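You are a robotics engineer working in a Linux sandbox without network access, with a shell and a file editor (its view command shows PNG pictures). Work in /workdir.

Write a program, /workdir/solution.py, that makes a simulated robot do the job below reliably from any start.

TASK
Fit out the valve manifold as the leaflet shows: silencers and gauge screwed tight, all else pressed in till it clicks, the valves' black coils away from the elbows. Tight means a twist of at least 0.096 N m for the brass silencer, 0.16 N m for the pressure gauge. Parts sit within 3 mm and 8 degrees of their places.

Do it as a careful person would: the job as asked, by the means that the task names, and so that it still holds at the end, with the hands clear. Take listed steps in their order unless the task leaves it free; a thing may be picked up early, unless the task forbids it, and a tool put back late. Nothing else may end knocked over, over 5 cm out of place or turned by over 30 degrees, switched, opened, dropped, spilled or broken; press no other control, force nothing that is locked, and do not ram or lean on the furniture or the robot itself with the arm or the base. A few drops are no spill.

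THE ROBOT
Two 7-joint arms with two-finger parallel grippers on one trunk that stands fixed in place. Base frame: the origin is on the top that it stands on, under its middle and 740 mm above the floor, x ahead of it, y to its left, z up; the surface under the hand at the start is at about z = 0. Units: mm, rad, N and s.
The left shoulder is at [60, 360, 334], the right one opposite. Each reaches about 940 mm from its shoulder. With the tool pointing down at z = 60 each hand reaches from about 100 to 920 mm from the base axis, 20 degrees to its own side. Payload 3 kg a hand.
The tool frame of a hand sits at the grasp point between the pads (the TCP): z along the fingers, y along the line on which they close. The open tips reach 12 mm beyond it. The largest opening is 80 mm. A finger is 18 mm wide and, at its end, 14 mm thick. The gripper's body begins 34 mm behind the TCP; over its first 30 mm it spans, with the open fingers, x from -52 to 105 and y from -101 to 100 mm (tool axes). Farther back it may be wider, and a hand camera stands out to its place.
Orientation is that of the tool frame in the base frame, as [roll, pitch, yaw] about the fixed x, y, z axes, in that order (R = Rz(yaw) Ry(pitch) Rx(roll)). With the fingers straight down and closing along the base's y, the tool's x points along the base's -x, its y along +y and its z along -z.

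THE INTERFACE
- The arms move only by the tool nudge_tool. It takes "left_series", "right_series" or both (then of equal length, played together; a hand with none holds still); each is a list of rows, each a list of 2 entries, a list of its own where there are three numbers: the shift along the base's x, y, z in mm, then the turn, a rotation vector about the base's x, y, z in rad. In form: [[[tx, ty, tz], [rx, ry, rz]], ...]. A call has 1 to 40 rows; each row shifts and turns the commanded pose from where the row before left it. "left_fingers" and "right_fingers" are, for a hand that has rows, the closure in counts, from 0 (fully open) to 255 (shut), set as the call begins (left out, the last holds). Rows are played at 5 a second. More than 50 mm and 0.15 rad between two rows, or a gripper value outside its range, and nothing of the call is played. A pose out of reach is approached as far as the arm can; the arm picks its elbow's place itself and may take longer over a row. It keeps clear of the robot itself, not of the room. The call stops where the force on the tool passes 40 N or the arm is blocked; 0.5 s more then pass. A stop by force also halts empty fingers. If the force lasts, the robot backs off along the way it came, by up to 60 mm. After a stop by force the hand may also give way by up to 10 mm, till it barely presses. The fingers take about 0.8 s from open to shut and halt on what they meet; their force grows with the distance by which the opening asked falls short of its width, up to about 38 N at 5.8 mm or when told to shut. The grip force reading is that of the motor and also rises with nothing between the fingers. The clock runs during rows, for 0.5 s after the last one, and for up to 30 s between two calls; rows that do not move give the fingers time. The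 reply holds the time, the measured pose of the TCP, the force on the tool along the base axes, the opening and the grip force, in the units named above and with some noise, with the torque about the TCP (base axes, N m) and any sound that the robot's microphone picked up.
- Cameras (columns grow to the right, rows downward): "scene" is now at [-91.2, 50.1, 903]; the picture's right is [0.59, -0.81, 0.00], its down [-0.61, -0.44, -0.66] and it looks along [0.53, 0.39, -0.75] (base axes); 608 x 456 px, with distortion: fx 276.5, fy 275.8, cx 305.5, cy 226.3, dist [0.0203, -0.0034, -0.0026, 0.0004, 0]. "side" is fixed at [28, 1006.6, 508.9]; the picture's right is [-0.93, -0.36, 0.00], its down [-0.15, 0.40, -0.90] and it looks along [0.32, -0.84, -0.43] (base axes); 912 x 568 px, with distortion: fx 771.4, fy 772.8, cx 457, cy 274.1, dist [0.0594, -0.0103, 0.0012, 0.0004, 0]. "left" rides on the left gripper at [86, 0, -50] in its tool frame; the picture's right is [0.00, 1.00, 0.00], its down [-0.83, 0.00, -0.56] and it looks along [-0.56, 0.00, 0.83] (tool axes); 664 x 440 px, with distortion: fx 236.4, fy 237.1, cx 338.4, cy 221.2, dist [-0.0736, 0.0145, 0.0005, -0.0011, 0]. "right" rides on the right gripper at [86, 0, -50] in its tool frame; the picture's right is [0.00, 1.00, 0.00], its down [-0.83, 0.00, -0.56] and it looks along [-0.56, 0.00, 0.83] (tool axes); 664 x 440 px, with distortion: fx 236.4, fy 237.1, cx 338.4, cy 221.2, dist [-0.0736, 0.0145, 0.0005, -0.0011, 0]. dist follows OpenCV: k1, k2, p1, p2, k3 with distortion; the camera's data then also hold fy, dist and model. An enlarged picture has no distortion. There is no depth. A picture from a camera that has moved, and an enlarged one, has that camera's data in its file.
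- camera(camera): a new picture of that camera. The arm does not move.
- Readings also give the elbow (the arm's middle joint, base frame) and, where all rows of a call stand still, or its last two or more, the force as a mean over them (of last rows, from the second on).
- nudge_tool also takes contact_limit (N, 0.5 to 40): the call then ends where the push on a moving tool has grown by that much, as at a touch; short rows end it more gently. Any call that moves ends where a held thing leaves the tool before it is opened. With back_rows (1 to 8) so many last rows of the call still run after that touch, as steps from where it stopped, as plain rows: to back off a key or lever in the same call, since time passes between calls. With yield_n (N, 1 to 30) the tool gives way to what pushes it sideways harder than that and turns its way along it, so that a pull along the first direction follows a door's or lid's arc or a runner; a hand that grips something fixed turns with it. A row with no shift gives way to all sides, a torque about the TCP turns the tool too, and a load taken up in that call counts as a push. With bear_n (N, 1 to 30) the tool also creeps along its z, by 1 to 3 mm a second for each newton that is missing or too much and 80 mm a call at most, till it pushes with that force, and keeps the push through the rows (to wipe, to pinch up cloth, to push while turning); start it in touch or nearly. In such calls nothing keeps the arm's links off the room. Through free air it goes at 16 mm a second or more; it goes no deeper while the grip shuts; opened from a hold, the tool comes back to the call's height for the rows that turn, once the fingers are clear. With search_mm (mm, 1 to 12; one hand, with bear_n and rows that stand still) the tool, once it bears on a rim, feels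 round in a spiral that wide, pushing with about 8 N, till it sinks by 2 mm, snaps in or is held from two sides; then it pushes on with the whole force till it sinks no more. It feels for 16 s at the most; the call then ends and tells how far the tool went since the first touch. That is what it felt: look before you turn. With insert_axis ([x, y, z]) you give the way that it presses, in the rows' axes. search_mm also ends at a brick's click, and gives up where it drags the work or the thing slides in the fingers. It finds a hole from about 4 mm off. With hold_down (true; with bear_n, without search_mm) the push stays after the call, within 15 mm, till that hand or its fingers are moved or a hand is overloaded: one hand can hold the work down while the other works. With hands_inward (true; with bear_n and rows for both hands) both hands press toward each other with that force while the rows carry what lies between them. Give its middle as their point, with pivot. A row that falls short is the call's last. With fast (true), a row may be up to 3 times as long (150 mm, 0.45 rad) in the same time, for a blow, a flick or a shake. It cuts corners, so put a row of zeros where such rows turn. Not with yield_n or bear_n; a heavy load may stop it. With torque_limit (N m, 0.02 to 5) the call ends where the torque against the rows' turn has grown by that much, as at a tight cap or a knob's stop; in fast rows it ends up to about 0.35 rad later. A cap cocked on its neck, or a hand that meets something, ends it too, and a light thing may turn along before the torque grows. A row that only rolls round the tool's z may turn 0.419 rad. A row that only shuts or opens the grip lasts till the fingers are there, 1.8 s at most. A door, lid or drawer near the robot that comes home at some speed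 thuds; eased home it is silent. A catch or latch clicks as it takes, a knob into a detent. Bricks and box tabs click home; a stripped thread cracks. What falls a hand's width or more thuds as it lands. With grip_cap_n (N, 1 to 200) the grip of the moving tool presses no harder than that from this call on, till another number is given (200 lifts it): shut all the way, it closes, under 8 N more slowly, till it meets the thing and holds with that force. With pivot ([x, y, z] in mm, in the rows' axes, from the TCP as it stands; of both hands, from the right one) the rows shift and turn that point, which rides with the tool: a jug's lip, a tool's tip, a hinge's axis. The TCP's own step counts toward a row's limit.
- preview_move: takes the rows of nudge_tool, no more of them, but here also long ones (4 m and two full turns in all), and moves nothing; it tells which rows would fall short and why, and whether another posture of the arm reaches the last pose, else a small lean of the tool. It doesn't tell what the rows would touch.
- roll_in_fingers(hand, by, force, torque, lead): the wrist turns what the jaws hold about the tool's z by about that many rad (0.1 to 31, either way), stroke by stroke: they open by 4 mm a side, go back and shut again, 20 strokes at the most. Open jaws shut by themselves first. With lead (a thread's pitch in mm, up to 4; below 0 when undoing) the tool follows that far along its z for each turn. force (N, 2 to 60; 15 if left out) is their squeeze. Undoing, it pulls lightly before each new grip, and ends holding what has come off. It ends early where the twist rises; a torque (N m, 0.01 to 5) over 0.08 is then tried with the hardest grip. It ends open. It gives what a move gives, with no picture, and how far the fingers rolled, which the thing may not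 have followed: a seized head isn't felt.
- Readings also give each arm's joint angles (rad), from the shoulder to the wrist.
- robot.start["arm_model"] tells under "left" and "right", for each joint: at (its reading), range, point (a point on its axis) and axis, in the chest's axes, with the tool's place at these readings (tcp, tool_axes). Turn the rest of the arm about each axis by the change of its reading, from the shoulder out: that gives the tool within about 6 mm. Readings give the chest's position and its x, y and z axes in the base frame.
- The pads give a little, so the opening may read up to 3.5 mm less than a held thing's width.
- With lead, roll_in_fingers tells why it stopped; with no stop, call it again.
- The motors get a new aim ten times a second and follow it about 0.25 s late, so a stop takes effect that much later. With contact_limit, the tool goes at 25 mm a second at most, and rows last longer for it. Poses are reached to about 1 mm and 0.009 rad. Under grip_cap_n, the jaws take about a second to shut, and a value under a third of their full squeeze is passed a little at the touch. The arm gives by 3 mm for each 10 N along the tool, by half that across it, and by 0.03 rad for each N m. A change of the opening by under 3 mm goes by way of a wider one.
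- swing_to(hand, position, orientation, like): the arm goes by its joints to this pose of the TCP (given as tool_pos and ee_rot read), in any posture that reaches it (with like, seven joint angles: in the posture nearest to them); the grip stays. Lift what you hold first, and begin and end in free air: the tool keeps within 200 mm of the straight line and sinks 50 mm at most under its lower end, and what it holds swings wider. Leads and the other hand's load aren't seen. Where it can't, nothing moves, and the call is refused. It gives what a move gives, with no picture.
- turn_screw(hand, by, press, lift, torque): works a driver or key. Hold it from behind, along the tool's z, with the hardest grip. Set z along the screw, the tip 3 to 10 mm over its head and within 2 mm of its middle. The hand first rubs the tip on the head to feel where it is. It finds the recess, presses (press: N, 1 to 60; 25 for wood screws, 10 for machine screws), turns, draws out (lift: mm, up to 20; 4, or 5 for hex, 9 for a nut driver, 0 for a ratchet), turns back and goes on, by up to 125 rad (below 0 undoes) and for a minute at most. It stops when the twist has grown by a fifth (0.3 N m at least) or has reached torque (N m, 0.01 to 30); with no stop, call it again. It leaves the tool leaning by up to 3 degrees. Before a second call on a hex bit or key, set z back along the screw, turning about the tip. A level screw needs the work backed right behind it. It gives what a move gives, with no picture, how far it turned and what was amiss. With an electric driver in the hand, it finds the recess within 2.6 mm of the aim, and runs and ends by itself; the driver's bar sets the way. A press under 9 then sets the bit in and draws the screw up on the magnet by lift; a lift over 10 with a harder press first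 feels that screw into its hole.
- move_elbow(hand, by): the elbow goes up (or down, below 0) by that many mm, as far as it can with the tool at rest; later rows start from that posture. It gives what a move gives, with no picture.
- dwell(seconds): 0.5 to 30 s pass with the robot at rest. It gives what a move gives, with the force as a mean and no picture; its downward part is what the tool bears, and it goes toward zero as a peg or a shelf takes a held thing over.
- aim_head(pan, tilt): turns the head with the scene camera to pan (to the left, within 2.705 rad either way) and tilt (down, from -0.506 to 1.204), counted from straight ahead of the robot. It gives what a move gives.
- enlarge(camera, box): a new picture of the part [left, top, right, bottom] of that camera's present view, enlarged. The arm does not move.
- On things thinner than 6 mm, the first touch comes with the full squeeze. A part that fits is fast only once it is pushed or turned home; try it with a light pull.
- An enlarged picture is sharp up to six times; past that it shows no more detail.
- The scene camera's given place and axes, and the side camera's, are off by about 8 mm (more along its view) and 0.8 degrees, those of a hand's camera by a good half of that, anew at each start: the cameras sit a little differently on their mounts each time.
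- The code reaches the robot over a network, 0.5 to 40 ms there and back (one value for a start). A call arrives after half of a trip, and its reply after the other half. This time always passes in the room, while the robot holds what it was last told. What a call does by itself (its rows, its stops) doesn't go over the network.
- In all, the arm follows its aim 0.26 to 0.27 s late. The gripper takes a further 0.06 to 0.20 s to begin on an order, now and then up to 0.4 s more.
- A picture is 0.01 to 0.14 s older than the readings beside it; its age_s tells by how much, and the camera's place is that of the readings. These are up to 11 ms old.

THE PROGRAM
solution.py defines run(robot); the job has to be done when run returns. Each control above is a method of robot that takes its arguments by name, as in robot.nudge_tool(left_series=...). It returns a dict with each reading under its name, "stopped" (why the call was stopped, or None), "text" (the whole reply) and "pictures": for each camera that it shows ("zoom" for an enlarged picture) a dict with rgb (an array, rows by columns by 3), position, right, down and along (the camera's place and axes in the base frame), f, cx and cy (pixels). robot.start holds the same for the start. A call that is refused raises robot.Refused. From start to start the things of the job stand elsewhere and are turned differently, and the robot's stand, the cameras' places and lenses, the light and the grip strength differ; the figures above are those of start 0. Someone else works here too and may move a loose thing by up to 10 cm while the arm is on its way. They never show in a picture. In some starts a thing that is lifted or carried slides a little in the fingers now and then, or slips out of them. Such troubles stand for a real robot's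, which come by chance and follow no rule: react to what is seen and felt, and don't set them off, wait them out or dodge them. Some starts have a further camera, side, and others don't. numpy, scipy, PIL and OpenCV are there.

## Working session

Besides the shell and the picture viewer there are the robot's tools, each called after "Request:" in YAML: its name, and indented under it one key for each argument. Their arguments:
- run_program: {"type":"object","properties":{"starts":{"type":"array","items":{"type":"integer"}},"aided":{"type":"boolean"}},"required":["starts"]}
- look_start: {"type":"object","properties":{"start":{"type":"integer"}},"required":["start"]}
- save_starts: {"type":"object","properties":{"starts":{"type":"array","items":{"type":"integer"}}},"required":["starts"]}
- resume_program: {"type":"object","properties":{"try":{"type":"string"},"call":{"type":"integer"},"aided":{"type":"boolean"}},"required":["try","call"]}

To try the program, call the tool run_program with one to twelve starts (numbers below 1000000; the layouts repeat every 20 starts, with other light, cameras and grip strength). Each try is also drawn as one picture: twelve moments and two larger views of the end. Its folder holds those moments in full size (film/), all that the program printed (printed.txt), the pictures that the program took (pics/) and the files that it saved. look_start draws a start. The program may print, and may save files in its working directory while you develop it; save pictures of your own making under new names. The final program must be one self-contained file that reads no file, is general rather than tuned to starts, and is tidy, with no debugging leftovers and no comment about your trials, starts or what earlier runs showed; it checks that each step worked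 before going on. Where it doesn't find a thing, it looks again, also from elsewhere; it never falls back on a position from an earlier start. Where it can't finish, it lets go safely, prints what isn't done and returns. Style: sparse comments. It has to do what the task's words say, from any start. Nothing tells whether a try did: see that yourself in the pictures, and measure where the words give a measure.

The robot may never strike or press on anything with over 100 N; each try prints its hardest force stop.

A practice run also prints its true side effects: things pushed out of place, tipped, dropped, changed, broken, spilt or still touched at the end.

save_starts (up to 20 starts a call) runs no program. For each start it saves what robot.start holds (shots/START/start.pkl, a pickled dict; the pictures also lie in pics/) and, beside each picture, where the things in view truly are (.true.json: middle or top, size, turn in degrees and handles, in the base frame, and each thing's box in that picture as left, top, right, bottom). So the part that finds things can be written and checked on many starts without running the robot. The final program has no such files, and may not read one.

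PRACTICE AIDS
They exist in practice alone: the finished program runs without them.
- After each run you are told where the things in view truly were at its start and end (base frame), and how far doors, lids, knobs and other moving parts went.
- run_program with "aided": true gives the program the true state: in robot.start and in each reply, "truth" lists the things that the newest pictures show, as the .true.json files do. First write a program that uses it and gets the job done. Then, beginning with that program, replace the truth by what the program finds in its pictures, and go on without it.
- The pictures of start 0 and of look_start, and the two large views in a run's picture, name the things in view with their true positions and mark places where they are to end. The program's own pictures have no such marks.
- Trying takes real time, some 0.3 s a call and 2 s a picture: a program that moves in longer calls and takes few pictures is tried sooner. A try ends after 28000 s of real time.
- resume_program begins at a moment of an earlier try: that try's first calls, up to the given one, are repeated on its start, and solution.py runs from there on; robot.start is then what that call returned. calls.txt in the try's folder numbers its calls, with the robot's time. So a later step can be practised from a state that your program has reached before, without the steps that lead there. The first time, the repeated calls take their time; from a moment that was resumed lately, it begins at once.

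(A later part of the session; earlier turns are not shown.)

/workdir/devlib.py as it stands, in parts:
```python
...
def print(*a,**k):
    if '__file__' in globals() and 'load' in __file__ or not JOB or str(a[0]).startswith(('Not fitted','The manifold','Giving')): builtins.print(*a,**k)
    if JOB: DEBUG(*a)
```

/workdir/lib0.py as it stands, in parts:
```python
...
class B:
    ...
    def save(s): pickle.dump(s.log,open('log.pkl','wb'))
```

```bash
cd /workdir && cat src/c_rig.py
```

```text
@functools.lru_cache(maxsize=8)
def smoothed(view):
    return cv2.GaussianBlur(view.rgb.astype(np.float32), (0, 0), 0.8)


class View:
    """An enlarged picture of a hand camera."""

    def __init__(self, picture, hand, rig):
        self.rgb, self.hand, self.tool, self.mounts = picture["rgb"], hand, rig.tool(hand), rig.mounts
        self.hands = [(rig.opening(h), rig.tool(h)) for h in HANDS]
        self.f, self.centre = picture["f"], np.array([picture["cx"], picture["cy"]])
        self.size = np.array(self.rgb.shape[1::-1])

    @property
    def pose(self):
        return self.tool @ self.mounts[self.hand]

    def scale(self, point):
        """Pixels to the millimetre at a point."""
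        return self.f / max((point - self.pose[:3, 3]) @ self.pose[:3, 2], 1)

    def project(self, points, T=None):
        T = self.pose if T is None else T
        local = (points - T[:3, 3]) @ T[:3, :3]
        return local[..., :2] / np.maximum(local[..., 2:], 1) * self.f + self.centre

    def rays(self, pixels, T=None):
        T = self.pose if T is None else T
        flat = (pixels - self.centre) / self.f
        return flat @ T[:3, :2].T + T[:3, 2]

    def on_plane(self, pixels, z, T=None):
        T = self.pose if T is None else T
        rays = self.rays(pixels, T)
        return T[:3, 3] + rays * (z - T[2, 3]) / np.minimum(rays[..., 2:], -1e-3)

    def shows(self, pixels, border=0):
        return ((pixels >= border) & (pixels <= self.size - 1 - border)).all(-1)


class Rig:
    """The robot with its readings, its pictures and its ways round what stands on the bench."""

    MAST = np.linspace([20, 0, 0], [-100, 0, 900], 12)
    SIDE_WALL = -505
    GIVE = np.array([0.15, 0.15, 0.3])
    PARKED = {"left": np.array([0.15, -0.45, 0, 0.95, 0, 1.3, 0]), "right": np.array([0, -0.45, 0, 0.95, 0, 1.3, 0])}

    def __init__(self, robot):
        self.robot, self.state = robot, robot.start
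        chest = np.array(robot.start["chest position"])
        self.arms = {h: Arm(robot.start["arm_model"][h], chest) for h in HANDS}
        self.mounts = {h: CAMERA for h in HANDS}
        self.loads = {h: np.zeros((0, 3)) for h in HANDS}
        self.aims = {h: self.tool(h) for h in HANDS}
        self.trails = {h: collections.deque([self.joints(h)], 8) for h in HANDS}
        self.furniture, self.floor, self.open_bench, self.clicked = None, None, None, False

    def call(self, name, **arguments):
        try:
            reply = getattr(self.robot, name)(**arguments)
        except self.robot.Refused as refusal:
            raise Refusal(f"{name} was refused: {refusal}") from refusal
        TRUTH[0] = reply.get("truth")  # DEV
        NOTE(name, arguments, reply)  # DEV
        if "left_tool_pos" in reply:
            self.state = reply
        self.clicked |= any(word in str(reply.get("heard")) for word in ("snap", "click"))
        return reply

    def tool(self, hand):
        return pose(self.state[hand + "_tool_pos"],
                    Rotation.from_euler("xyz", self.state[hand + "_ee_rot"]).as_matrix())

    def joints(self, hand):
        return np.array(self.state[hand + "_joint angles"])

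    def opening(self, hand):
        return self.state[hand + "_opening"]

    def force(self, hand):
        return np.array(self.state[hand + "_contact_force"])

    def unloaded(self, hand):
        """Where the tool would be without the force on it."""
        return shifted(self.tool(hand), -self.GIVE * self.force(hand))

    # ---- room for the arms

    def clearance(self, hand, q, other_q=None, at_work=False, hands_meet=False):
        """Free millimetres round the arm, beyond the margins, for each of the postures q.

        The things near a hand that is at work, and a hand that it meets, are checked more finely elsewhere.
        """
        arm = self.arms[hand]
        centres, tools = arm.body(q)
        points = apply(tools, np.vstack([hand_skin(round(self.opening(hand)), 20), self.loads[hand]]))
        balls, radii = centres[:, LINK >= 2], RADIUS[LINK >= 2]
        other_q = self.joints(OTHER[hand]) if other_q is None else other_q
        others, other_tool = (a[0] for a in self.arms[OTHER[hand]].body(other_q[None]))
        others, other_radii = np.vstack([others, self.MAST]), np.r_[RADIUS, np.full(len(self.MAST), 70)]
        other_hand = np.vstack([PALM, fingers(self.opening(OTHER[hand])), [[[-35, -35, -20], [35, 35, 45]]]])
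        local, alone = inverse(other_tool), at_work and not hands_meet
        spare = 25 if hands_meet else 3 if at_work else 15
        gaps = [arm.self_clearance(centres, tools) - 24,
                (balls[..., 2] - radii).min(1) - 75,
                (balls[..., 1] - radii).min(1) - self.SIDE_WALL,
                (self.furniture.query(balls, distance_upper_bound=150)[0] - radii).min(1) - spare,
                (distances(balls, others) - radii[:, None] - other_radii).min((1, 2)) - (6 if alone else 22),
                (distances(points, others) - other_radii).min((1, 2)) - 26,
                (box_distance(apply(local, balls)[:, :, None], other_hand) - radii).min(1) - 26]
        if not at_work:
            gaps.append(self.floor.headroom(points) - 10)
        if not hands_meet:
            gaps.append(box_distance(apply(local, points), other_hand) - 15)
        GAPS[:] = gaps  # DEV
        return np.min(gaps, 0)

    def leeway(self, hand, q):
        """Free millimetres from tall things, beyond what a swinging arm may depart from its line."""
        centres, tools = self.arms[hand].body(q)
        points = apply(tools, np.vstack([hand_skin(round(self.opening(hand)), 20), self.loads[hand]])[::3])
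        links, skin = (self.furniture.query(p, distance_upper_bound=120)[0] for p in (centres[:, LINK >= 4], points))
        return np.minimum((links - RADIUS[LINK >= 4]).min(1) - 24, skin.min(1) - 36)

    def too_low(self, T, opening, load=np.zeros((0, 3))):
        """By how much a hand at T is under the height from which it can travel."""
        return 12 - self.floor.headroom(apply(T, np.vstack([hand_skin(round(opening), 20), load])))

    def escapes(self, hand, q):
        """Some postures that may lead out of a tight place: the tool shifted, or the whole arm raised."""
        arm, count = self.arms[hand], 16
        shifts = (RNG.normal(0, 50, (count, 3)) + 60 * Z) * RNG.uniform(0.5, 2, (count, 1))
        near = arm.follow(shifted(arm.tcp(q), shifts), np.tile(q, (count, 1)))
        raised = q + RNG.random((6, 1)) * (self.PARKED[hand] - q) * (RNG.random((6, 7)) < [0.4, 1, 0.4, 0.6, 0, 0, 0])
        return RNG.permutation(np.vstack([near[np.isfinite(near[:, 0])], raised]))

    def straying(self, hand, q):
        """For postures (..., 7), the way from the tool to where a part is safely carried: low over the open bench."""
        places = self.arms[hand].tcp(q.reshape(-1, 7))[:, :3, 3].reshape(q.shape[:-1] + (3,))
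        return np.clip(places, *self.open_bench) - places

    def route(self, hand, goal, direct):
        """Postures that lead to the goal through free air."""
        arm, start, loaded = self.arms[hand], self.joints(hand), len(self.loads[hand])
        rooms = [(room, np.minimum(room(hand, np.array([start, goal])) - 2, 0), rise)
                 for room, rise in ((self.clearance, 150), (self.leeway, 60))]

        def free(q):
            """Near the ends of the way, as little room will do as there is at them."""
            away = np.abs(q[:, None] - [start, goal]).max(2)
            return np.all([room(hand, q) >= np.minimum(ends + rise * away, 8).min(1) for room, ends, rise in rooms], 0)

        def passable(a, b):
            q = np.linspace(a, b, int(np.abs(b - a).max() / 0.035) + 4)
            return all(free(q[k::4]).all() for k in (2, 0, 1, 3))

        def risk(a, b):
            return np.linalg.norm(self.straying(hand, np.linspace(a, b, 6)[1:-1]), axis=-1).mean(0) / 15

        known = {(0, 1): direct and passable(start, goal)}
        if known[0, 1] and (not loaded or risk(start, goal) < 0.5):
            return [goal]
        trail = np.array(self.trails[hand])
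        apart = np.abs(trail[:, None] - [start, goal]).max(2).min(1) > 0.1
        nodes = np.vstack([start, goal, trail[apart & free(trail)]])
        for spread in (0.15, 0.25, 0.35, 0.5, 0.7):
            q = start + RNG.random((60, 1)) * (goal - start) + RNG.normal(0, spread, (60, 7))
            low = arm.follow(shifted(arm.tcp(q), self.straying(hand, q)), q) if loaded else q[:0]
            q[:, 1] -= RNG.random(60) * 0.4
            for q in (self.escapes(hand, start), self.escapes(hand, goal), low[arm.slack(low).min(1) > 0.2],
                      np.clip(q, arm.low + 0.22, arm.high - 0.22)):
                nodes = np.vstack([nodes, q[free(q)][:14]])
            length = np.linalg.norm(nodes[:, None] - nodes, axis=2)
            plain = 0.4 + length + (length * [risk(q, nodes) for q in nodes] if loaded else 0)
            for _ in range(60):
                # Where legs have been found blocked, short ones are tried first.
                blocked = np.bincount([k for edge in known if not known[edge] for k in edge], minlength=len(nodes))
                cost = plain + 0.15 * length * np.add.outer(blocked, blocked)
                for i, j in known:
                    cost[i, j] = cost[j, i] = plain[i, j] * known[i, j]
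                before = dijkstra(cost, indices=1, return_predecessors=True)[1]
                if before[0] < 0:
                    break
                path = [0]
                while path[-1] != 1:
                    path.append(before[path[-1]])
                for edge in zip(path, path[1:]):
                    if edge not in known:
                        known[edge] = passable(*nodes[list(edge)])
                    if not known[edge]:
                        break
                else:
                    return list(nodes[path[1:]])
        raise Trouble("no free way for the arm")

    def swing(self, hand, q, T=None, retries=2):
        """Goes straight by the joints to the posture q; in legs, where the robot might choose another way."""
        arm, half = self.arms[hand], (self.joints(hand) + q) / 2
        began = self.joints(hand)  # DEV
        way = arm.tcp(np.linspace(self.joints(hand), q, 9))
        bow = way - np.linspace(way[0], way[-1], 9)
        lean = np.linalg.norm(bow[:, 2, :3], axis=1).max() if len(self.loads[hand]) else 0
        if np.linalg.norm(bow[:, :3, 3], axis=1).max() < 150 and bow[:, 2, 3].min() > -35 and lean < 0.13:
            T = way[-1] if T is None else T
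            try:
                reply = self.call("swing_to", hand=hand, position=T[:3, 3].tolist(), like=q.tolist(),
                                  orientation=Rotation.from_matrix(T[:3, :3]).as_euler("xyz").tolist())
            except Refusal:
                SAY("refused", hand, self.joints(hand), q, retries, self.joints(OTHER[hand]), __import__("sys").exc_info()[1])  # DEV
                if not retries and np.abs(self.joints(hand) - q).max() < 0.3:
                    return self.go(hand, T, speed=10)
                if not retries:
                    raise
                retries -= 1
            else:
                self.aims[hand] = self.tool(hand) if reply["stopped"] else T
                self.trails[hand].append(self.joints(hand))
                dev = self.joints(hand) - q  # DEV
                if np.abs(dev).max() > 0.35: print("  swing dev", hand, q.round(2), dev.round(2))  # DEV
                if reply["stopped"]:
                    SAY("SWINGSTOP", hand, began.round(3).tolist(), q.round(3).tolist(), self.joints(hand).tolist(), self.joints(OTHER[hand]).tolist())  # DEV
                    raise Trouble(reply["stopped"])
                return
        self.swing(hand, half, None, retries)
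        self.swing(hand, q, T, retries)

    def travel(self, hand, goal, T=None):
        """Brings the arm to the posture goal, whose tool pose is T."""
        low = self.too_low(self.tool(hand), self.opening(hand), self.loads[hand])
        if low > 5:
            self.nudge(hand, min(low, 90) * Z)
        for direct in (True, False, False):
            with contextlib.suppress(Refusal):
                for q in self.route(hand, goal, direct)[:-1]:
                    self.swing(hand, q)
                return self.swing(hand, goal, T)
        raise Trouble("the arm would not swing there")

    def choose(self, hand, poses, costs=0, margin=5, **options):
        """The handiest free posture for one of the tool poses: its index and joint angles."""
        arm = self.arms[hand]
        index, q = arm.postures(poses)
        if len(q):
            cost = (arm.awkwardness(q) + 0.35 * np.linalg.norm(q - self.joints(hand), axis=1)
                    + np.broadcast_to(costs, len(poses))[index])
            order = np.argsort(cost)
            for batch in batches(order, 24):
                free = batch[self.clearance(hand, q[batch], **options) > margin]
                if len(free):
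                    return index[free[0]], q[free[0]]
        raise Trouble("no free posture")

    def reach(self, hand, path, other_q=None, margin=0, **options):
        """A posture from which the arm can follow a short path of tool poses: its cost and joint angles."""
        arm = self.arms[hand]
        other_q = self.PARKED[OTHER[hand]] if other_q is None else other_q
        q = arm.postures(path[0][None])[1][:, None]
        for T in path[1:]:
            q = q[np.isfinite(q[:, -1, 0])]
            if len(q):
                q = np.concatenate([q, arm.follow(np.tile(T, (len(q), 1, 1)), q[:, -1])[:, None]], 1)
        q = q[(arm.slack(q) > 0.1).all((1, 2))]
        costs = arm.awkwardness(q).max(1) + 2 * np.maximum(np.abs(q[:, -1] - q[:, 0]).max(1) - 0.5, 0)
        order = np.argsort(costs)
        for batch in (order[:4], order[4::3]):
            if len(batch):
                free = self.clearance(hand, q[batch].reshape(-1, 7), other_q, at_work=True, **options)
                free = free.reshape(len(batch), -1).min(1)
                total = np.where(free > margin, costs[batch] + np.maximum(15 - free, 0) / 10, np.inf)
                if np.isfinite(total.min()):
                    return total.min(), q[batch[total.argmin()], 0]
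        return np.inf, None

    def arrive(self, hand, path, **options):
        """Brings a hand to the beginning of a path, in a posture from which it can follow it."""
        q = self.reach(hand, path, self.joints(OTHER[hand]), **options)[1]
        if q is None:
            raise Trouble("the arm cannot get there")
        self.travel(hand, q, path[0])

    # ---- short straight moves

    def move(self, hand, T, speed=30, rest=0, **options):
        """Takes the tool straight to T at speed mm a row, and then rests for some rows."""
        step = difference(self.aims[hand], T)
        n = int(np.ceil(max(np.linalg.norm(step[:3]) / speed, np.linalg.norm(step[3:]) / 0.12, 1e-6)))
        n = min(n, 40 - rest)
        rows = [(step / n).reshape(2, 3).tolist()] * n + [[[0, 0, 0], [0, 0, 0]]] * rest
        reply = self.call("nudge_tool", **{hand + "_series": rows}, **options)
        short = any("out of reach" in key for key in reply)
        if reply["stopped"] or short:
            T = self.tool(hand)
        elif "bear_n" in options:
            T = self.unloaded(hand)
        self.aims[hand] = T
        return reply

    def go(self, hand, T, **options):
        """A straight move that should meet nothing."""
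        reply = self.move(hand, T, **options)
        if reply["stopped"] or gap(self.tool(hand), T)[0] > 4:
            raise Trouble(f"the hand did not get there: {reply['stopped']}")

    def set_fingers(self, hand, opening):
        self.nudge(hand, np.zeros(3), **{hand + "_fingers": int(np.clip(round(255 * (1 - opening / 80)), 0, 255))})

    def nudge(self, hand, by, **options):
        return self.move(hand, shifted(self.aims[hand], by), **options)

    def bear(self, hand, force, **options):
        return self.nudge(hand, np.zeros(3), rest=12, bear_n=force, insert_axis=[0, 0, -1], **options)

    def ease(self, hand):
        """Takes most of the push off a tool; by steps, so that it never pulls."""
        for _ in range(6):
            if self.force(hand)[2] > 4:
                self.nudge(hand, 0.45 * self.GIVE * self.force(hand), rest=1)
        self.aims[hand] = self.unloaded(hand)

    def withdraw(self, hand, path):
        """Goes back along a path, from wherever near its end the tool is."""
        self.nudge(hand, (path[1] - path[2])[:3, 3], speed=8)
        self.nudge(hand, (path[0] - path[1])[:3, 3])

    def draw_in(self, hand):
        """Carries a part straight from the edge of things towards the open bench, if there is room for that."""
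        arm, start = self.arms[hand], self.joints(hand)[None]
        way = self.straying(hand, start)[0] * [1, 1, 0]
        ways = [by for by in (way, way * X, way * X / 2) if np.linalg.norm(by) > 25]
        for by, rise in itertools.product(ways, (0, 20, 45)):
            q = start
            for T in shifted(self.aims[hand], rise * Z + np.linspace(0 * by, by, 12)):
                q = np.vstack([q, arm.follow(T[None], q[-1:])]) if np.isfinite(q).all() else q
            if (arm.slack(q) > 0.15).all() and self.clearance(hand, q[2:]).min() > 0:
                if not (rise and self.nudge(hand, rise * Z)["stopped"]):
                    self.nudge(hand, by, speed=20)
                return

    def roll(self, hand, **options):
        reply = self.call("roll_in_fingers", hand=hand, **options)
        self.aims[hand] = self.tool(hand)
        return reply["stopped"]

    # ---- pictures

    def picture(self, hand, point, width):
        """An enlarged picture that is about width mm wide round a point."""
        lens = self.robot.start["pictures"][hand]
        size = np.array(lens["rgb"].shape[1::-1])
        local = apply(inverse(self.tool(hand) @ self.mounts[hand]), np.array([point], float))[0]
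        flat = local[:2] / local[2]
        r2 = flat @ flat
        middle = flat * (1 + lens["dist"][0] * r2 + lens["dist"][1] * r2 ** 2) * lens["f"]
        half = size / 2 * np.clip(width * lens["f"] / local[2] / size[0], 1 / 6, 1)
        middle = np.clip(middle + [lens["cx"], lens["cy"]], half, size - half)
        return self.enlarge(hand, np.r_[middle - half, middle + half])

    def enlarge(self, hand, box):
        box = np.round(box).astype(int).tolist()
        zoom = self.call("enlarge", camera=hand, box=box)["pictures"]["zoom"]
        keep(View(zoom, hand, self), TAG[0], q=[self.joints(h) for h in HANDS], time=self.state["time"], truth=TRUTH[0])  # DEV
        return View(zoom, hand, self)

    def face(self, hand, point, eyes, costs=0, askew=0):
        """Brings a camera to one of the eyes, with a point in view and askew degrees off its axis."""
        turns = np.array([pointing_down(yaw) @ turn(Y, pitch) @ turn(X, roll)
                          for yaw in range(0, 360, 30) for pitch in (-25, 0, 25) for roll in (-25, 0, 25)])
        costs = np.repeat(np.broadcast_to(costs, len(eyes)), len(turns))
        eyes, turns = np.repeat(eyes, len(turns), 0), np.tile(turns, (len(eyes), 1, 1))
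        sight = ((point - eyes)[:, None] @ turns @ CAMERA[:3, :3])[:, 0]
        across, below = np.degrees(np.arctan2(sight[:, :2].T, sight[:, 2]))
        good = (np.abs(across - askew) < 20) & (below > -26) & (below < 3)
        poses = pose(eyes - turns @ CAMERA[:3, 3], turns)[good]
        i, q = self.choose(hand, poses, (costs + 1.5 * (1 + turns[:, 2, 2]) + np.abs(across - askew) / 60)[good], 10)
        self.travel(hand, q, poses[i])

    def look(self, hand, point, eyes, width, *preferences):
        self.face(hand, point, eyes, *preferences)
        return self.picture(hand, point, width)

    def sweep(self, hand, eye, region):
        """Up to four pictures of a region of the bench from about the eye."""
        tried = list(itertools.product((0, 60, 120), (0, 180, 30, -30, 90, -90), (30, 15)))
        turns = np.array([pointing_down(yaw) @ turn(Y, pitch) for _, yaw, pitch in tried])
        poses = pose(eye + np.outer([out for out, _, _ in tried], X) - turns @ CAMERA[:3, 3], turns)
        costs = [out / 25 + 3 * abs(np.sin(np.radians(yaw))) + (pitch < 30) for out, yaw, pitch in tried]
        i, q = self.choose(hand, poses, costs, 10)
        self.travel(hand, q, poses[i])
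        lens = self.robot.start["pictures"][hand]
        whole, views = View(lens, hand, self), []
        for corner in itertools.product((0.14, 0.49), (0.02, 0.36)):
            covered = whole.on_plane((corner + RNG.random((200, 2)) * 0.37) * whole.size, 0)
            if ((covered > region[0]) & (covered < region[1]))[:, :2].all(1).mean() > 0.2:
                views.append(self.enlarge(hand, np.r_[corner, np.add(corner, 0.37)] * np.tile(whole.size, 2)))
        return views

    def park(self, hand):
        """Takes an arm up and out of the other's way."""
        if gap(self.tool(hand), self.arms[hand].tcp(self.PARKED[hand])[0])[0] > 30:
            self.travel(hand, self.PARKED[hand])
```

```bash
cd /workdir && sed -n 390,470p runs/039_start201/calls.txt | tr '\n' ';'; echo; ls runs/039_start201/pics | tr '\n' ' ' | cut -c1-600; echo; grep -c enlarge runs/039_start201/calls.txt; head -n 436 runs/039_start201/calls.txt | grep -c enlarge; ls runs/039_start201
```

```text
390 988.3 s swing_to;391 991.0 s swing_to;392 992.5 s swing_to;393 993.5 s nudge_tool;394 996.3 s swing_to;395 999.0 s swing_to;396 999.1 s enlarge;397 1000.4 s nudge_tool;398 1003.0 s nudge_tool;399 1004.4 s nudge_tool;400 1006.0 s nudge_tool;401 1006.8 s nudge_tool;402 1007.6 s nudge_tool;403 1008.9 s swing_to;404 1011.7 s swing_to;405 1013.2 s swing_to;406 1013.3 s enlarge;407 1013.4 s enlarge;408 1016.6 s swing_to;409 1019.4 s swing_to;410 1020.2 s nudge_tool;411 1022.6 s swing_to;412 1025.2 s swing_to;413 1026.8 s swing_to;414 1028.5 s swing_to;415 1029.4 s swing_to;416 1029.4 s enlarge;417 1031.5 s swing_to;418 1034.2 s swing_to;419 1036.1 s swing_to;420 1037.2 s swing_to;421 1037.2 s enlarge;422 1037.3 s enlarge;423 1039.9 s swing_to;424 1042.0 s swing_to;425 1044.0 s swing_to;426 1044.8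 s swing_to;427 1045.6 s swing_to;428 1045.6 s enlarge;429 1046.5 s nudge_tool;430 1048.0 s nudge_tool;431 1050.2 s nudge_tool;432 1053.4 s nudge_tool;433 1054.9 s nudge_tool;434 1055.7 s nudge_tool;435 1056.8 s nudge_tool;436 1059.0 s swing_to;437 1060.2 s swing_to;438 1062.8 s swing_to;439 1064.9 s swing_to;440 1066.7 s swing_to;441 1069.0 s swing_to;442 1069.0 s enlarge;443 1069.1 s enlarge;444 1070.4 s swing_to;445 1070.4 s enlarge;446 1070.5 s enlarge;447 1073.0 s swing_to;448 1073.0 s enlarge;449 1073.0 s enlarge;450 1081.2 s swing_to;451 1081.3 s enlarge;452 1083.3 s swing_to;453 1083.3 s enlarge;454 1087.0 s swing_to;455 1089.0 s swing_to;456 1091.6 s swing_to;457 1093.4 s swing_to;458 1093.4 s enlarge;459 1093.5 s enlarge;460 1093.5 s enlarge;461 1093.6 s enlarge;462 1095.6 s swing_to;463 1095.6 s enlarge;464 1095.7 s enlarge;465 1098.0 s swing_to;466 1098.0 s enlarge;467 1098.1 s enlarge;468 1100.3 s swing_to;469 1102.4 s swing_to;470 1103.9 s swing_to;
000_left.json 000_left.png 000_right.json 000_right.png 000_scene.json 000_scene.png 000_side.json 000_side.png 012_zoom.json 012_zoom.png 013_zoom.json 013_zoom.png 014_zoom.json 014_zoom.png 015_zoom.json 015_zoom.png 018_zoom.json 018_zoom.png 019_zoom.json 019_zoom.png 020_zoom.json 020_zoom.png 021_zoom.json 021_zoom.png 023_zoom.json 023_zoom.png 024_zoom.json 024_zoom.png 025_zoom.json 025_zoom.png 026_zoom.json 026_zoom.png 028_zoom.json 028_zoom.png 029_zoom.json 029_zoom.png 030_zoom.json 030_zoom.png 031_zoom.json 031_zoom.png 034_zoom.json 034_zoom.png 035_zoom.json 035_zoom.png 03

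219
107
calls.txt
film
film.png
pics
printed.txt
solution.py
```

```bash
cd /workdir && cat src/h_plan.py
```

```text
# ---------------------------------------------------------------- ways to take a part, pass it on and put it in

# A grip is the tool's pose in the part's frame, with the width between the pads.
Grip = collections.namedtuple("Grip", "pose width")
# A path leads from free air to the work.
Visit = collections.namedtuple("Visit", "cost hand grip opening path", defaults=(None,) * 4)
NO_WAY = Visit(np.inf)


def first(option):
    return option[0]


def cheapest(options):
    return min(options, key=first)


def coaxial(grip):
    return tilt_of(grip.pose) < 4 and np.hypot(*grip.pose[:2, 3]) < 1.8


def tilt_of(poses):
    return np.degrees(np.arccos(np.clip(-poses[..., 2, 2], -1, 1)))


def yaw_of(poses):
    """The way along which the fingers close."""
    return np.degrees(np.arctan2(poses[..., 1, 1], poses[..., 0, 1]))


def drawn_back(T, by):
    return T @ pose(np.multiply.outer(by, -Z))


def off_the_bench(tools, width):
    """How far the hands at these poses must draw back for their tips to clear the bench."""
    lowest = tools[..., 2, 3] - np.abs(tools[..., 2, :3]) @ [9, width / 2 + 19, 12]
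    return np.maximum(1.6 - lowest, 0) / np.abs(tools[..., 2, 2])


def grips(kind, T, steepest):
    """The grips that take a part at T from above, each with a cost."""
    up = T[2, :3]
    level = np.degrees(np.arctan2(*(up if abs(up[2]) < 0.99 else T[0, :3])[1::-1]))
    found = []
    for axis, low, high, extra in kind.holds:
        middle, size = np.add(low, high) / 2, np.subtract(high, low)
        if axis is None:
            yaws = [level + a for a in range(0, 360, 15)] + [0, 180] * (kind.repeat == 360)
            frames, width = [turn(Z, yaw) for yaw in yaws], size[0]
            contacts = middle + np.outer(np.arange(0.5, size[2]) - size[2] / 2, Z)
        else:
            frames = [np.array([np.roll(axis, 1), way, np.cross(np.roll(axis, 1), way)]).T for way in (axis, -axis)]
            width = size @ axis
            contacts = middle + np.array(list(itertools.product(*(
                np.arange(1, s, 2) - s / 2 if across else [0] for s, across in zip(size, axis == 0)))))
        for R in (frame @ turn(Y, angle) for frame in frames for angle in range(0, 360, 15)):
            if -up @ R[:, 2] < np.cos(np.radians(steepest)) or abs(up @ R[:, 1]) > 0.55:
                continue
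            x, _, z = ((contacts - middle) @ R).T
            steps = np.arange(-5, 6) * (2.5 if axis is None else 6)
            tcp = np.array(list(itertools.product(steps[np.abs(steps) < np.abs(x).max() + 6], [0], z.min() - 12
                                                  + np.array([4.3, 5.5, 7, 9, 11, 14, 17, 20, 24]))))
            tcp[:, 2] -= off_the_bench(T @ pose(middle + tcp @ R.T, R), width)
            tcp = np.unique(tcp.round(2), axis=0)
            dx, dz = x - tcp[:, :1], z - tcp[:, 2:]
            pads = (np.abs(dx) < 9) & (dz > -6) & (dz < 12)
            count = np.maximum(pads.sum(1), 1)
            span = count if axis is None else 2 * np.sqrt(count)
            off = np.abs((dx * pads).sum(1)) / count, np.abs(((dz - 3) * pads).sum(1)) / count
            points = (kind.surface - middle) @ R
            wide = points[np.abs(points[:, 1]) > width / 2 + 0.3] - tcp[:, None]
            free = ~((np.abs(wide[..., 0]) < 10.5) & (wide[..., 2] < 13.5)).any(1)
            free &= points[:, 2].min() - tcp[:, 2] > -30
            places = middle + tcp @ R.T
            askew = kind.repeat == 360 and np.abs(R[:, 1]).max() < 0.999
            costs = (extra + 0.4 * askew + 2.5 * np.maximum(1 - span / 15, 0) + 0.12 * off[0] + 0.08 * off[1]
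                     + 0.04 * np.abs((places - kind.middle) @ R[:, 0]) * (axis is not None))
            for k in np.flatnonzero(free & (span > (5.5 if axis is None else 9)) & (off[0] < 5.8) & (off[1] < 5.5)):
                found.append((costs[k], Grip(pose(places[k], R), width)))
    return found


def rough_grips(kind, T, hemmed_in):
    """Grips from any side, for tight places; the part may turn as the fingers close on it."""
    found, leans, ends = [], [turn(Y, pitch) for pitch in range(-50, 51, 5)], 4 if hemmed_in > 1 else 2
    if hemmed_in:
        leans += [turn(Y, pitch) @ turn(X, roll) for pitch in range(-63, 64, 7) for roll in (-12, -6, 0, 6, 12)]
    for yaw, lean in itertools.product(range(0, 360, 5), leans):
        R = T[:3, :3].T @ pointing_down(yaw) @ lean
        points = (kind.surface - kind.middle) @ R
        for along in kind.radius / 4.5 * np.arange(-ends, ends + 1):
            strip = points[np.abs(points[:, 0] - along) < 10.5] - along * X
            tcp = np.array([[along, 0, strip[:, 2].min(initial=0) + depth] for depth in (-3, 3, 9)])
            back = off_the_bench(T @ pose(kind.middle + tcp @ R.T, R), 2 * np.abs(strip[:, 1]).max(initial=0))
            for z in set((tcp[:, 2] - back).round(2)):
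                between = strip[strip[:, 2] < z + 13.5]
                if len(between) < 30 or points[:, 2].min() < z - 30:
                    continue
                low, high = between[:, 1].min(), between[:, 1].max()
                touched = np.array([between[np.abs(between[:, 1] - y) < 1].mean(0)[::2] for y in (low, high)])
                if 7 < high - low < 66 and touched[:, 1].max() < z + 9.5:
                    # Caught by the same edge of both pads, a part is squeezed out like a wedge.
                    wedged, shallow = max(abs(touched[:, 0].mean()) - 5, 0), max(touched[:, 1].max() - z - 5, 0)
                    beyond = points[(np.abs(points[:, 0] - along) < 14.5) & (points[:, 2] < z + 17.5), 1]
                    sloping = np.ptp(beyond) - (high - low)
                    skew = np.linalg.norm(touched[0] - touched[1]) + np.abs(touched[:, 0]).max() + abs(along) / 3
                    grip = Grip(pose(kind.middle + R @ [along, (low + high) / 2, z], R), 2 * np.ceil((high - low) / 2))
                    found.append((skew / 4 + 3 * wedged + shallow + sloping / 2, grip))
    return found


def top_side(kind, grip):
    """The direction in a part that is best put on top, given how it is held."""
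    back = -grip.pose[:3, 2]
    if abs(back[2]) > 0.66:
        return Z * np.sign(back[2])
    if kind.repeat < 360:
        return unit(back * [1, 1, 0])
    return Y * np.sign(back[1]) if abs(back[1]) > 0.66 else back


@functools.lru_cache(maxsize=None)
def hand_points(opening):
    return (box_skin(fingers(opening), 3).astype(np.float32),
            np.vstack([box_skin(PALM[[0, 1, 3, 4]], 8), box_skin(PALM[[2, 5, 6, 7]], 16)]).astype(np.float32))


def hands_gap(A, width, B, opening, spacing):
    """The least distance between a hand at A and one that comes straight up to any of the poses B."""
    stations = drawn_back((inverse(A) @ B)[..., None, :, :], np.array([0, 12, 35])).astype(np.float32)
    points = hand_skin(round(opening), spacing) if spacing else box_skin(fingers(opening)[::4], 9)
    boxes = np.vstack([PALM, fingers(width)]) if spacing else fingers(width)
    return box_distance(apply(stations, points), boxes).min(-1)


def pass_gap(held, taken, spacing):
    """The least distance between the hands while one takes over and the other draws back."""
    return np.min([hands_gap(a.pose, a.width, b.pose, b.width + wider, spacing)
                   for a, b, wider in ((held, taken, 9), (held, taken, 0), (taken, held, 9))], 0)


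class Planner:
    """Plans for one part among all the rest; some parts may be supposed to be gone, and some steps to be done."""

    def __init__(self, world, part, hole=None, gone=(), done=()):
        self.world, self.rig, self.part, self.kind, self.hole = world, world.rig, part, part.kind, hole
        self.heights = world.base.plus(world.things([part, *gone]) + [(kind, world.seat(k)) for kind, k in done])
        # A plan keeps some room in reserve, since the part never sits in the fingers quite as planned.
        self.reserve = int(part.pose is not None)
        self.margin = 0.5 + 2.5 * self.reserve
        self.maps = {by: self.heights.widened(by if by > 2 else 1 + self.reserve) for by in (2, 3, 5, 9)}
        self.efforts, self.prospects = {}, {}

    def tightness(self, poses, opening):
        """A cost for how near a hand at each of the poses is to things; infinite where it would touch."""
        tips, palm = hand_points(round(opening * 2) / 2)
        poses, costs = poses.astype(np.float32), np.zeros(len(poses))
        for points, grades in ((tips[::7], [(2, 1.3, np.inf)]), (palm, [(5, 2, np.inf), (9, 5, 1.5)]),
                               (tips, [(2, 1.3, np.inf), (3, 1.3, 1.5), (5, 1.3, 1)])):
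            for rows in batches(np.flatnonzero(np.isfinite(costs)), 100):
                placed = apply(poses[rows], points)
                for by, above, cost in grades:
                    costs[rows] += np.where(self.maps[by].headroom(placed) < above, cost, 0)
        return costs

    def openings(self, poses, widths, margins):
        """For each pose the least cost, and the opening that has it."""
        costs = np.full((len(margins), len(poses)), np.inf)
        for (k, (margin, cost)), width in itertools.product(enumerate(margins), set(widths)):
            which = (widths == width) & (costs.min(0) > cost)
            costs[k, which] = cost + self.tightness(poses[which], width + margin)
        return costs.min(0), widths + np.array(margins)[costs.argmin(0), 0]

    def visit(self, cost, hand, grip, opening, T, loaded):
        """How a hand gets to T, coming down in the plane of its pads."""
        load = apply(inverse(grip.pose), self.kind.skin[:None if loaded else 0])
        outward = (T[:3, 3] - self.rig.arms[hand].shoulder) * [1, 1, 0]
        cost += 4 * sum(failed.hand == hand and np.less(gap(failed.path[2], T), (12, 20)).all()
                        for failed in self.world.mishaps)
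        # Close to its own base an arm can hold the tool upright only low down, so it comes in from farther out.
        for rise, out in [(35, 0)] + [(self.kind.stem + 8, 35)] * int(np.linalg.norm(outward) < 230):
            above = shifted(T, rise * unit(Z - T[2, 1] * T[:3, 1] * (not loaded)))
            top = shifted(above, out * unit(outward))
            path = [shifted(top, max(self.rig.too_low(top, opening, load), 12) * Z), above, T]
            key = hand, loaded, out, (T[:3, :3] * 12).round().astype(int).tobytes(), (T[:3, 3] // 25).tobytes()
            if key not in self.efforts:
                self.efforts[key] = self.rig.reach(hand, path, margin=self.margin)[0]
            slope = np.linspace(*path[:2], 8)
            if np.isfinite(self.efforts[key]) and (not out or self.maps[3].headroom(
                    apply(slope, np.vstack([load, *hand_points(round(opening))]))).min() > 2):
                return Visit(cost + 0.6 * self.efforts[key] + out / 25, hand, grip, opening, path)
        return NO_WAY

    def better(self, best, visit):
        """The cheaper visit; as its effort may be that of a similar one, a new one's reach is made sure of."""
        sound = visit.cost < best.cost and self.rig.reach(visit.hand, visit.path, margin=self.margin)[1] is not None
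        return visit if sound else best

    # ---- taking

    def picks(self, rough):
        """Grips with room for the fingers, each with its cost and opening, the cheapest first."""
        kind, part = self.kind, self.part
        options = rough_grips(kind, part.pose, part.hemmed_in) if rough else grips(kind, part.pose, 47)
        costs, found = zip(*options or [(np.inf, Grip(np.eye(4), 0))])
        poses = part.pose @ np.array([grip.pose for grip in found])
        tight, openings = self.openings(poses, np.array([grip.width for grip in found]), ((13, 0), (8, 0.5), (5, 1.8)))
        costs = costs + tight + 0.03 * tilt_of(poses) + 4 * np.abs(poses[:, 2, 1])
        chosen, counts = [], collections.Counter()
        for k in np.argsort(costs)[:np.isfinite(costs).sum()]:
            T, standing = poses[k], part.pose[2, 2] > 0.9
            sideways = found[k].width, round(found[k].pose[:3, 3] @ found[k].pose[:3, 0])
            key = (T[:3, :3].round(1) + 0).tobytes(), rough or (T[2, 3] // 3.5 if standing else sideways)
            if abs(T[2, 1]) > 0.05:
                stations = shifted(T, np.outer([8, 18, 35], unit(Z - T[2, 1] * T[:3, 1])))
                if np.isinf(self.tightness(stations, openings[k])).any():
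                    continue
            counts[key] += 1
            if counts[key] <= (1 if standing and not rough else 2):
                chosen.append((costs[k], found[k], openings[k]))
        return chosen

    def plan(self, onward, rough=False):
        """The best way to take the part, so as to go onward with it to its hole or else to put it down."""
        best, least = NO_WAY, 4 if onward else self.detour + 2 * rough
        for cost, grip, opening in self.picks(rough)[:600]:
            if cost + least + 0.5 > best.cost:
                break
            for hand in HANDS:
                visit = self.visit(cost, hand, grip, opening, self.part.pose @ grip.pose, False)
                if visit.cost + 0.5 * least < best.cost:
                    rest = self.onward(hand, grip) if onward else least
                    least = min(least, rest)
                    best = self.better(best, visit._replace(cost=visit.cost + rest))
        return best

    # ---- putting in

    def screwing(self):
        """The grip for screwing the part in, at every yaw."""
        body = self.kind.corners[0]
        return [Grip(pose((body[:, 2].max() - 7) * Z, pointing_down(yaw)), 2 * body[:, 0].max())
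                for yaw in range(0, 360, 15)]

    def room_at_hole(self):
        """Whether the part has room in its hole, and the fingers all round one that is screwed in."""
        seat, turns = self.world.seat(self.hole), self.screwing()
        if self.heights.under(apply(seat, self.kind.surface)).max() > PLATE_HEIGHT + 2:
            return False
        tips = apply(seat @ np.array([grip.pose for grip in turns]), hand_points(1.42 * turns[0].width + 4)[0])
        return not self.kind.torque or self.maps[2].headroom(tips).min() > 1.3

    def seats(self, found):
        """For each of the grips, the tool poses that are as good at the hole, their costs and openings to let go."""
        poses = np.array([grip.pose for grip in found])[:, None]
        if self.kind.repeat < 360:
            poses = pose(R=[[turn(Z, a - yaw) for a in range(0, 360, 30)] for yaw in yaw_of(poses[:, 0])]) @ poses
        widths = np.repeat([grip.width for grip in found], poses.shape[1])
        seat = shifted(self.world.seat(self.hole), (0.8 - 2 * self.reserve) * Z)
        costs, openings = self.openings(seat @ poses.reshape(-1, 4, 4), widths, ((9, 0), (4.5, 0.5)))
        more = [[0.04 * tilt_of(grip.pose) + 4 * (self.kind.torque > 0 and not coaxial(grip))] for grip in found]
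        return poses, costs.reshape(len(found), -1) + more, openings.reshape(len(found), -1)

    def seating(self, hand, grip):
        """How a hand puts the part into its hole."""
        best = NO_WAY
        for held, cost, opening in sorted(zip(*(a[0] for a in self.seats([grip]))), key=lambda seat: seat[1]):
            if cost + 0.3 < best.cost and tilt_of(held) < 33:
                T = self.world.seat(self.hole) @ held
                best = self.better(best, self.visit(cost, hand, Grip(held, grip.width), opening, T, True))
        return best

    def takings(self):
        """The grips with which there is room to put the part in: their costs with and without the seat's."""
        costs, found = zip(*[(cost, grip) for cost, grip in grips(self.kind, self.world.seat(self.hole), 32)
                             if self.kind.repeat == 360 or grip.pose[1, 1] > 0.999])
        ranks, chosen, counts = costs + self.seats(found)[1].min(1), [], collections.Counter()
        for k in np.argsort(ranks)[:np.isfinite(ranks).sum()]:
            key = (found[k].pose[:3, :3].round(1) + 0).tobytes()
            counts[key] += 1
            if counts[key] <= 20:
                chosen.append((ranks[k], costs[k], found[k]))
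        return chosen

    def passing(self, hand, held):
        """The grip with which the other hand takes the part over, and the cost of that and of putting it in."""
        options = self.takings
        if self.kind.repeat < 360:
            options = [(rank, cost, Grip(pose(R=turn(Z, yaw_of(held.pose) + a)) @ grip.pose, grip.width))
                       for rank, cost, grip in options[:25] for a in range(0, 360, 30)]
        options = [option for option in options if option[2].pose[:3, 2] @ held.pose[:3, 2] < 0.4]
        gaps, least = np.zeros(len(options)), 1.6 + 1.3 * self.reserve
        for width in {grip.width for _, _, grip in options}:
            which = [k for k, option in enumerate(options) if option[2].width == width]
            gaps[which] = pass_gap(held, Grip(np.array([options[k][2].pose for k in which]), width), 0)
        ranked = sorted(((rank + 0.4 * max(5 - free, 0), cost + 0.4 * max(5 - free, 0), grip)
                         for (rank, cost, grip), free in zip(options, gaps) if free > least), key=first)
        best = NO_WAY
        for rank, cost, grip in itertools.islice((o for o in ranked if self.reaches(OTHER[hand], o[2])), 30):
            if rank + 4 < best.cost and pass_gap(held, grip, 20) > least and pass_gap(held, grip, 4) > least:
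                best = cheapest([best, Visit(3 + cost + self.seating(OTHER[hand], grip).cost, OTHER[hand], grip)])
        return best

    def reaches(self, hand, grip):
        """Whether a hand may get to the hole with a grip; a round part can still be turned to suit it."""
        T = self.world.seat(self.hole) @ grip.pose
        return self.kind.repeat < 360 or self.visit(0, hand, grip, grip.width + 9, T, True).hand is not None

    def meeting(self, giver, held, taken):
        """Where the hands meet: the giver's visit and the taker's."""
        taker = OTHER[giver]
        left, right = (grip.pose for grip in ((held, taken) if giver == "left" else (taken, held)))
        across = unit(right[:3, 2] - left[:3, 2])
        up = -left[:3, 2] - right[:3, 2] + 0.05 * left[:3, 0]
        ahead = unit(np.cross(across, up))
        square = np.array([ahead, across, np.cross(ahead, across)])
        options = []
        for x, y, z, yaw, pitch in itertools.product((330, 400), (-60, 60), (150, 220), (0, 35, -35),
                                                     range(0, 360, 30)):
            R = turn(Z, yaw) @ turn(Y, pitch) @ square
            T = pose([x, y, z] - R @ self.kind.middle, R)
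            tilts = tilt_of(T @ np.array([held.pose, taken.pose]))
            if tilts.max() < 100:
                options.append(((x - 330 + z) / 80 + abs(yaw) / 70 + tilts.sum() / 90 + RNG.random() * 0.5, T))
        best, load = (NO_WAY, NO_WAY), apply(inverse(held.pose), self.kind.skin)
        for cost, T in sorted(options, key=first):
            give, take = drawn_back(T @ held.pose, [0, 35, 70]), drawn_back(T @ taken.pose, [70, 35, 0])
            if cost + 1.5 > best[0].cost:
                break
            if self.rig.too_low(give[0], held.width, load) > -5 or self.rig.too_low(take[-1], taken.width + 9) > -5:
                continue
            effort, q = self.rig.reach(giver, give, margin=3)
            if cost + effort < best[0].cost:
                more = self.rig.reach(taker, take, q, 3, hands_meet=True)[0]
                if cost + effort + more < best[0].cost:
                    best = (Visit(cost + effort + more, giver, held, held.width + 9, give),
                            Visit(more, taker, taken, taken.width + 9, take))
        return best

    def fastening(self):
        """How a hand gets at the part in its hole: round it to screw it in, or shut on its top to press it."""
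        if self.kind.torque:
            options = [(grip, grip.width + 10) for grip in self.screwing()]
        else:
            options = [(Grip(pose(self.kind.button + 12 * Z, pointing_down(yaw) @ turn(Y, lean)), 0), 0)
                       for yaw in (0, 180) for lean in (0, 15, -15)]
        upright = pose(self.part.pose[:3, 3], self.world.plate[:3, :3])
        visits = [self.visit(self.tightness(upright @ grip.pose[None], opening)[0] + 2 * self.part.tries[hand]
                             + 0.3 * tilt_of(grip.pose), hand, grip, opening, upright @ grip.pose, False)
                  for grip, opening in options for hand in HANDS]
        return functools.reduce(self.better, sorted(visits, key=first), NO_WAY)

    # ---- putting down

    def putting(self, hand, grip, *ups):
        """How a hand puts the part down: with one of the directions ups on top, or else in any way that it can."""
        ways = (self.laying(hand, grip, up) for up in (*ups, top_side(self.kind, grip), -grip.pose[:3, 2]))
        return next((visit for visit in ways if visit.hand), NO_WAY)

    def laying(self, hand, grip, up):
        """The way to a bare spot that both hands reach."""
        stance = Rotation.align_vectors([Z], [up])[0].as_matrix()
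        tips = apply(pose(R=stance) @ grip.pose, hand_points(round(grip.width + 10))[0])
        z = max(-(self.kind.hull @ up).min(), 1.6 - tips[:, 2].min())
        best, turns = NO_WAY, np.array([turn(Z, yaw) @ stance for yaw in range(0, 360, 30)])
        # A part that has to be put down again and again is turned differently each time.
        variety = np.random.default_rng(self.part.moves).random(len(turns)) * min(2 * self.part.moves, 4)
        for cost, spot in self.spots:
            if cost + 0.5 > best.cost:
                break
            poses = pose(spot + z * Z - turns @ self.kind.middle * [1, 1, 0], turns) @ grip.pose
            for T, tight in zip(poses, self.tightness(poses, grip.width + 10) + variety):
                if cost + tight < best.cost:
                    best = self.better(best, self.visit(cost + tight, hand, grip, grip.width + 10, T, True))
        return best

    def spots(self):
        free = ndimage.distance_transform_edt((self.heights.grid < 1) & (self.world.bare.grid > 0))[::10, ::10]
        places = np.dstack([*np.indices(free.shape) * 10 + Heights.CORNER[:, None, None], np.zeros(free.shape)])
        costs = np.where(free > self.kind.radius + 3, np.maximum(65 - free, 0) / 10, np.inf)
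        for arm in self.rig.arms.values():
            costs += np.maximum(np.abs(np.linalg.norm((places - arm.shoulder)[..., :2], axis=2) - 510) - 200, 0) / 30
        costs += np.maximum(110 - np.linalg.norm(places - self.world.site - 100 * Y * np.clip(
            (places[..., 1:2] - self.world.site[1]) / 100, -1, 1), axis=2), 0) / 15
        costs += np.maximum(260 - places[..., 0], 0) / 50
        found = []
        while len(found) < 5 and np.isfinite(costs.min()):
            spot = places.reshape(-1, 3)[costs.argmin()]
            found.append((costs.min(), spot))
            costs[np.linalg.norm(places - spot, axis=2) < 45] = np.inf
        return found

    # ---- all together

    @property
    def detour(self):
        """The cost of putting the part down and taking it anew."""
        return 11 + 6 * self.part.moves

    def onward(self, hand, grip):
        """The cost of getting the part into its hole from a grip, by the best of the three ways."""
        T = pose(R=turn(Z, -yaw_of(grip.pose) * (self.kind.repeat < 360))) @ grip.pose
        key = hand, grip.width, (T.round(1) + 0).tobytes()
        if key not in self.prospects:
            cost = self.seating(hand, grip).cost
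            self.prospects[key] = min(cost, self.passing(hand, grip).cost if cost > 6 else cost, self.detour)
        return self.prospects[key]

    def fetching(self):
        """The best way to take the part, for its hole or, without one, to put it aside; and whether it is rough."""
        if self.hole is not None and not (self.room_at_hole() and self.takings):
            return NO_WAY, False
        exact = self.plan(onward=self.hole is not None)
        rough = self.plan(onward=False, rough=True) if exact.cost > self.detour + 5 else NO_WAY
        return (rough, True) if rough.cost < exact.cost else (exact, False)
```

```bash
cd /workdir && python - <<'E'
from PIL import Image
import glob
fs=[f'runs/039_start201/pics/{n}_zoom.png' for n in (406,407,416,421,422,428,442,443,445)]
ims=[Image.open(f).convert('RGB').resize((600,398)) for f in fs]
W=Image.new('RGB',(1800,398*3))
for k,im in enumerate(ims): W.paste(im,(600*(k%3),398*(k//3)))
W.save('/tmp/v.png')
E
```

```text
Traceback (most recent call last):
  File "<stdin>", line 4, in <module>
FileNotFoundError: [Errno 2] No such file or directory: 'runs/039_start201/pics/406_zoom.png'
```

View /tmp/v.png

```text
The path /tmp/v.png does not exist. Please provide a valid path.
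```

```bash
cd /workdir && ls runs/039_start201/pics | grep -E "^(39|40|41|42|43|44).*png" | tr '\n' ' '; python - <<'E'
from PIL import Image
import glob
fs=[f for f in sorted(glob.glob('runs/039_start201/pics/*_zoom.png')) if 400<=int(f.split('/')[-1][:3])<=446][:9]
print(fs)
ims=[Image.open(f).convert('RGB').resize((600,398)) for f in fs]
W=Image.new('RGB',(1800,398*3))
for k,im in enumerate(ims): W.paste(im,(600*(k%3),398*(k//3)))
W.save('/tmp/v.png')
E
```

```text
393_zoom.png 401_zoom.png 412_zoom.png 413_zoom.png 421_zoom.png 431_zoom.png 433_zoom.png 441_zoom.png ['runs/039_start201/pics/401_zoom.png', 'runs/039_start201/pics/412_zoom.png', 'runs/039_start201/pics/413_zoom.png', 'runs/039_start201/pics/421_zoom.png', 'runs/039_start201/pics/431_zoom.png', 'runs/039_start201/pics/433_zoom.png', 'runs/039_start201/pics/441_zoom.png']
```

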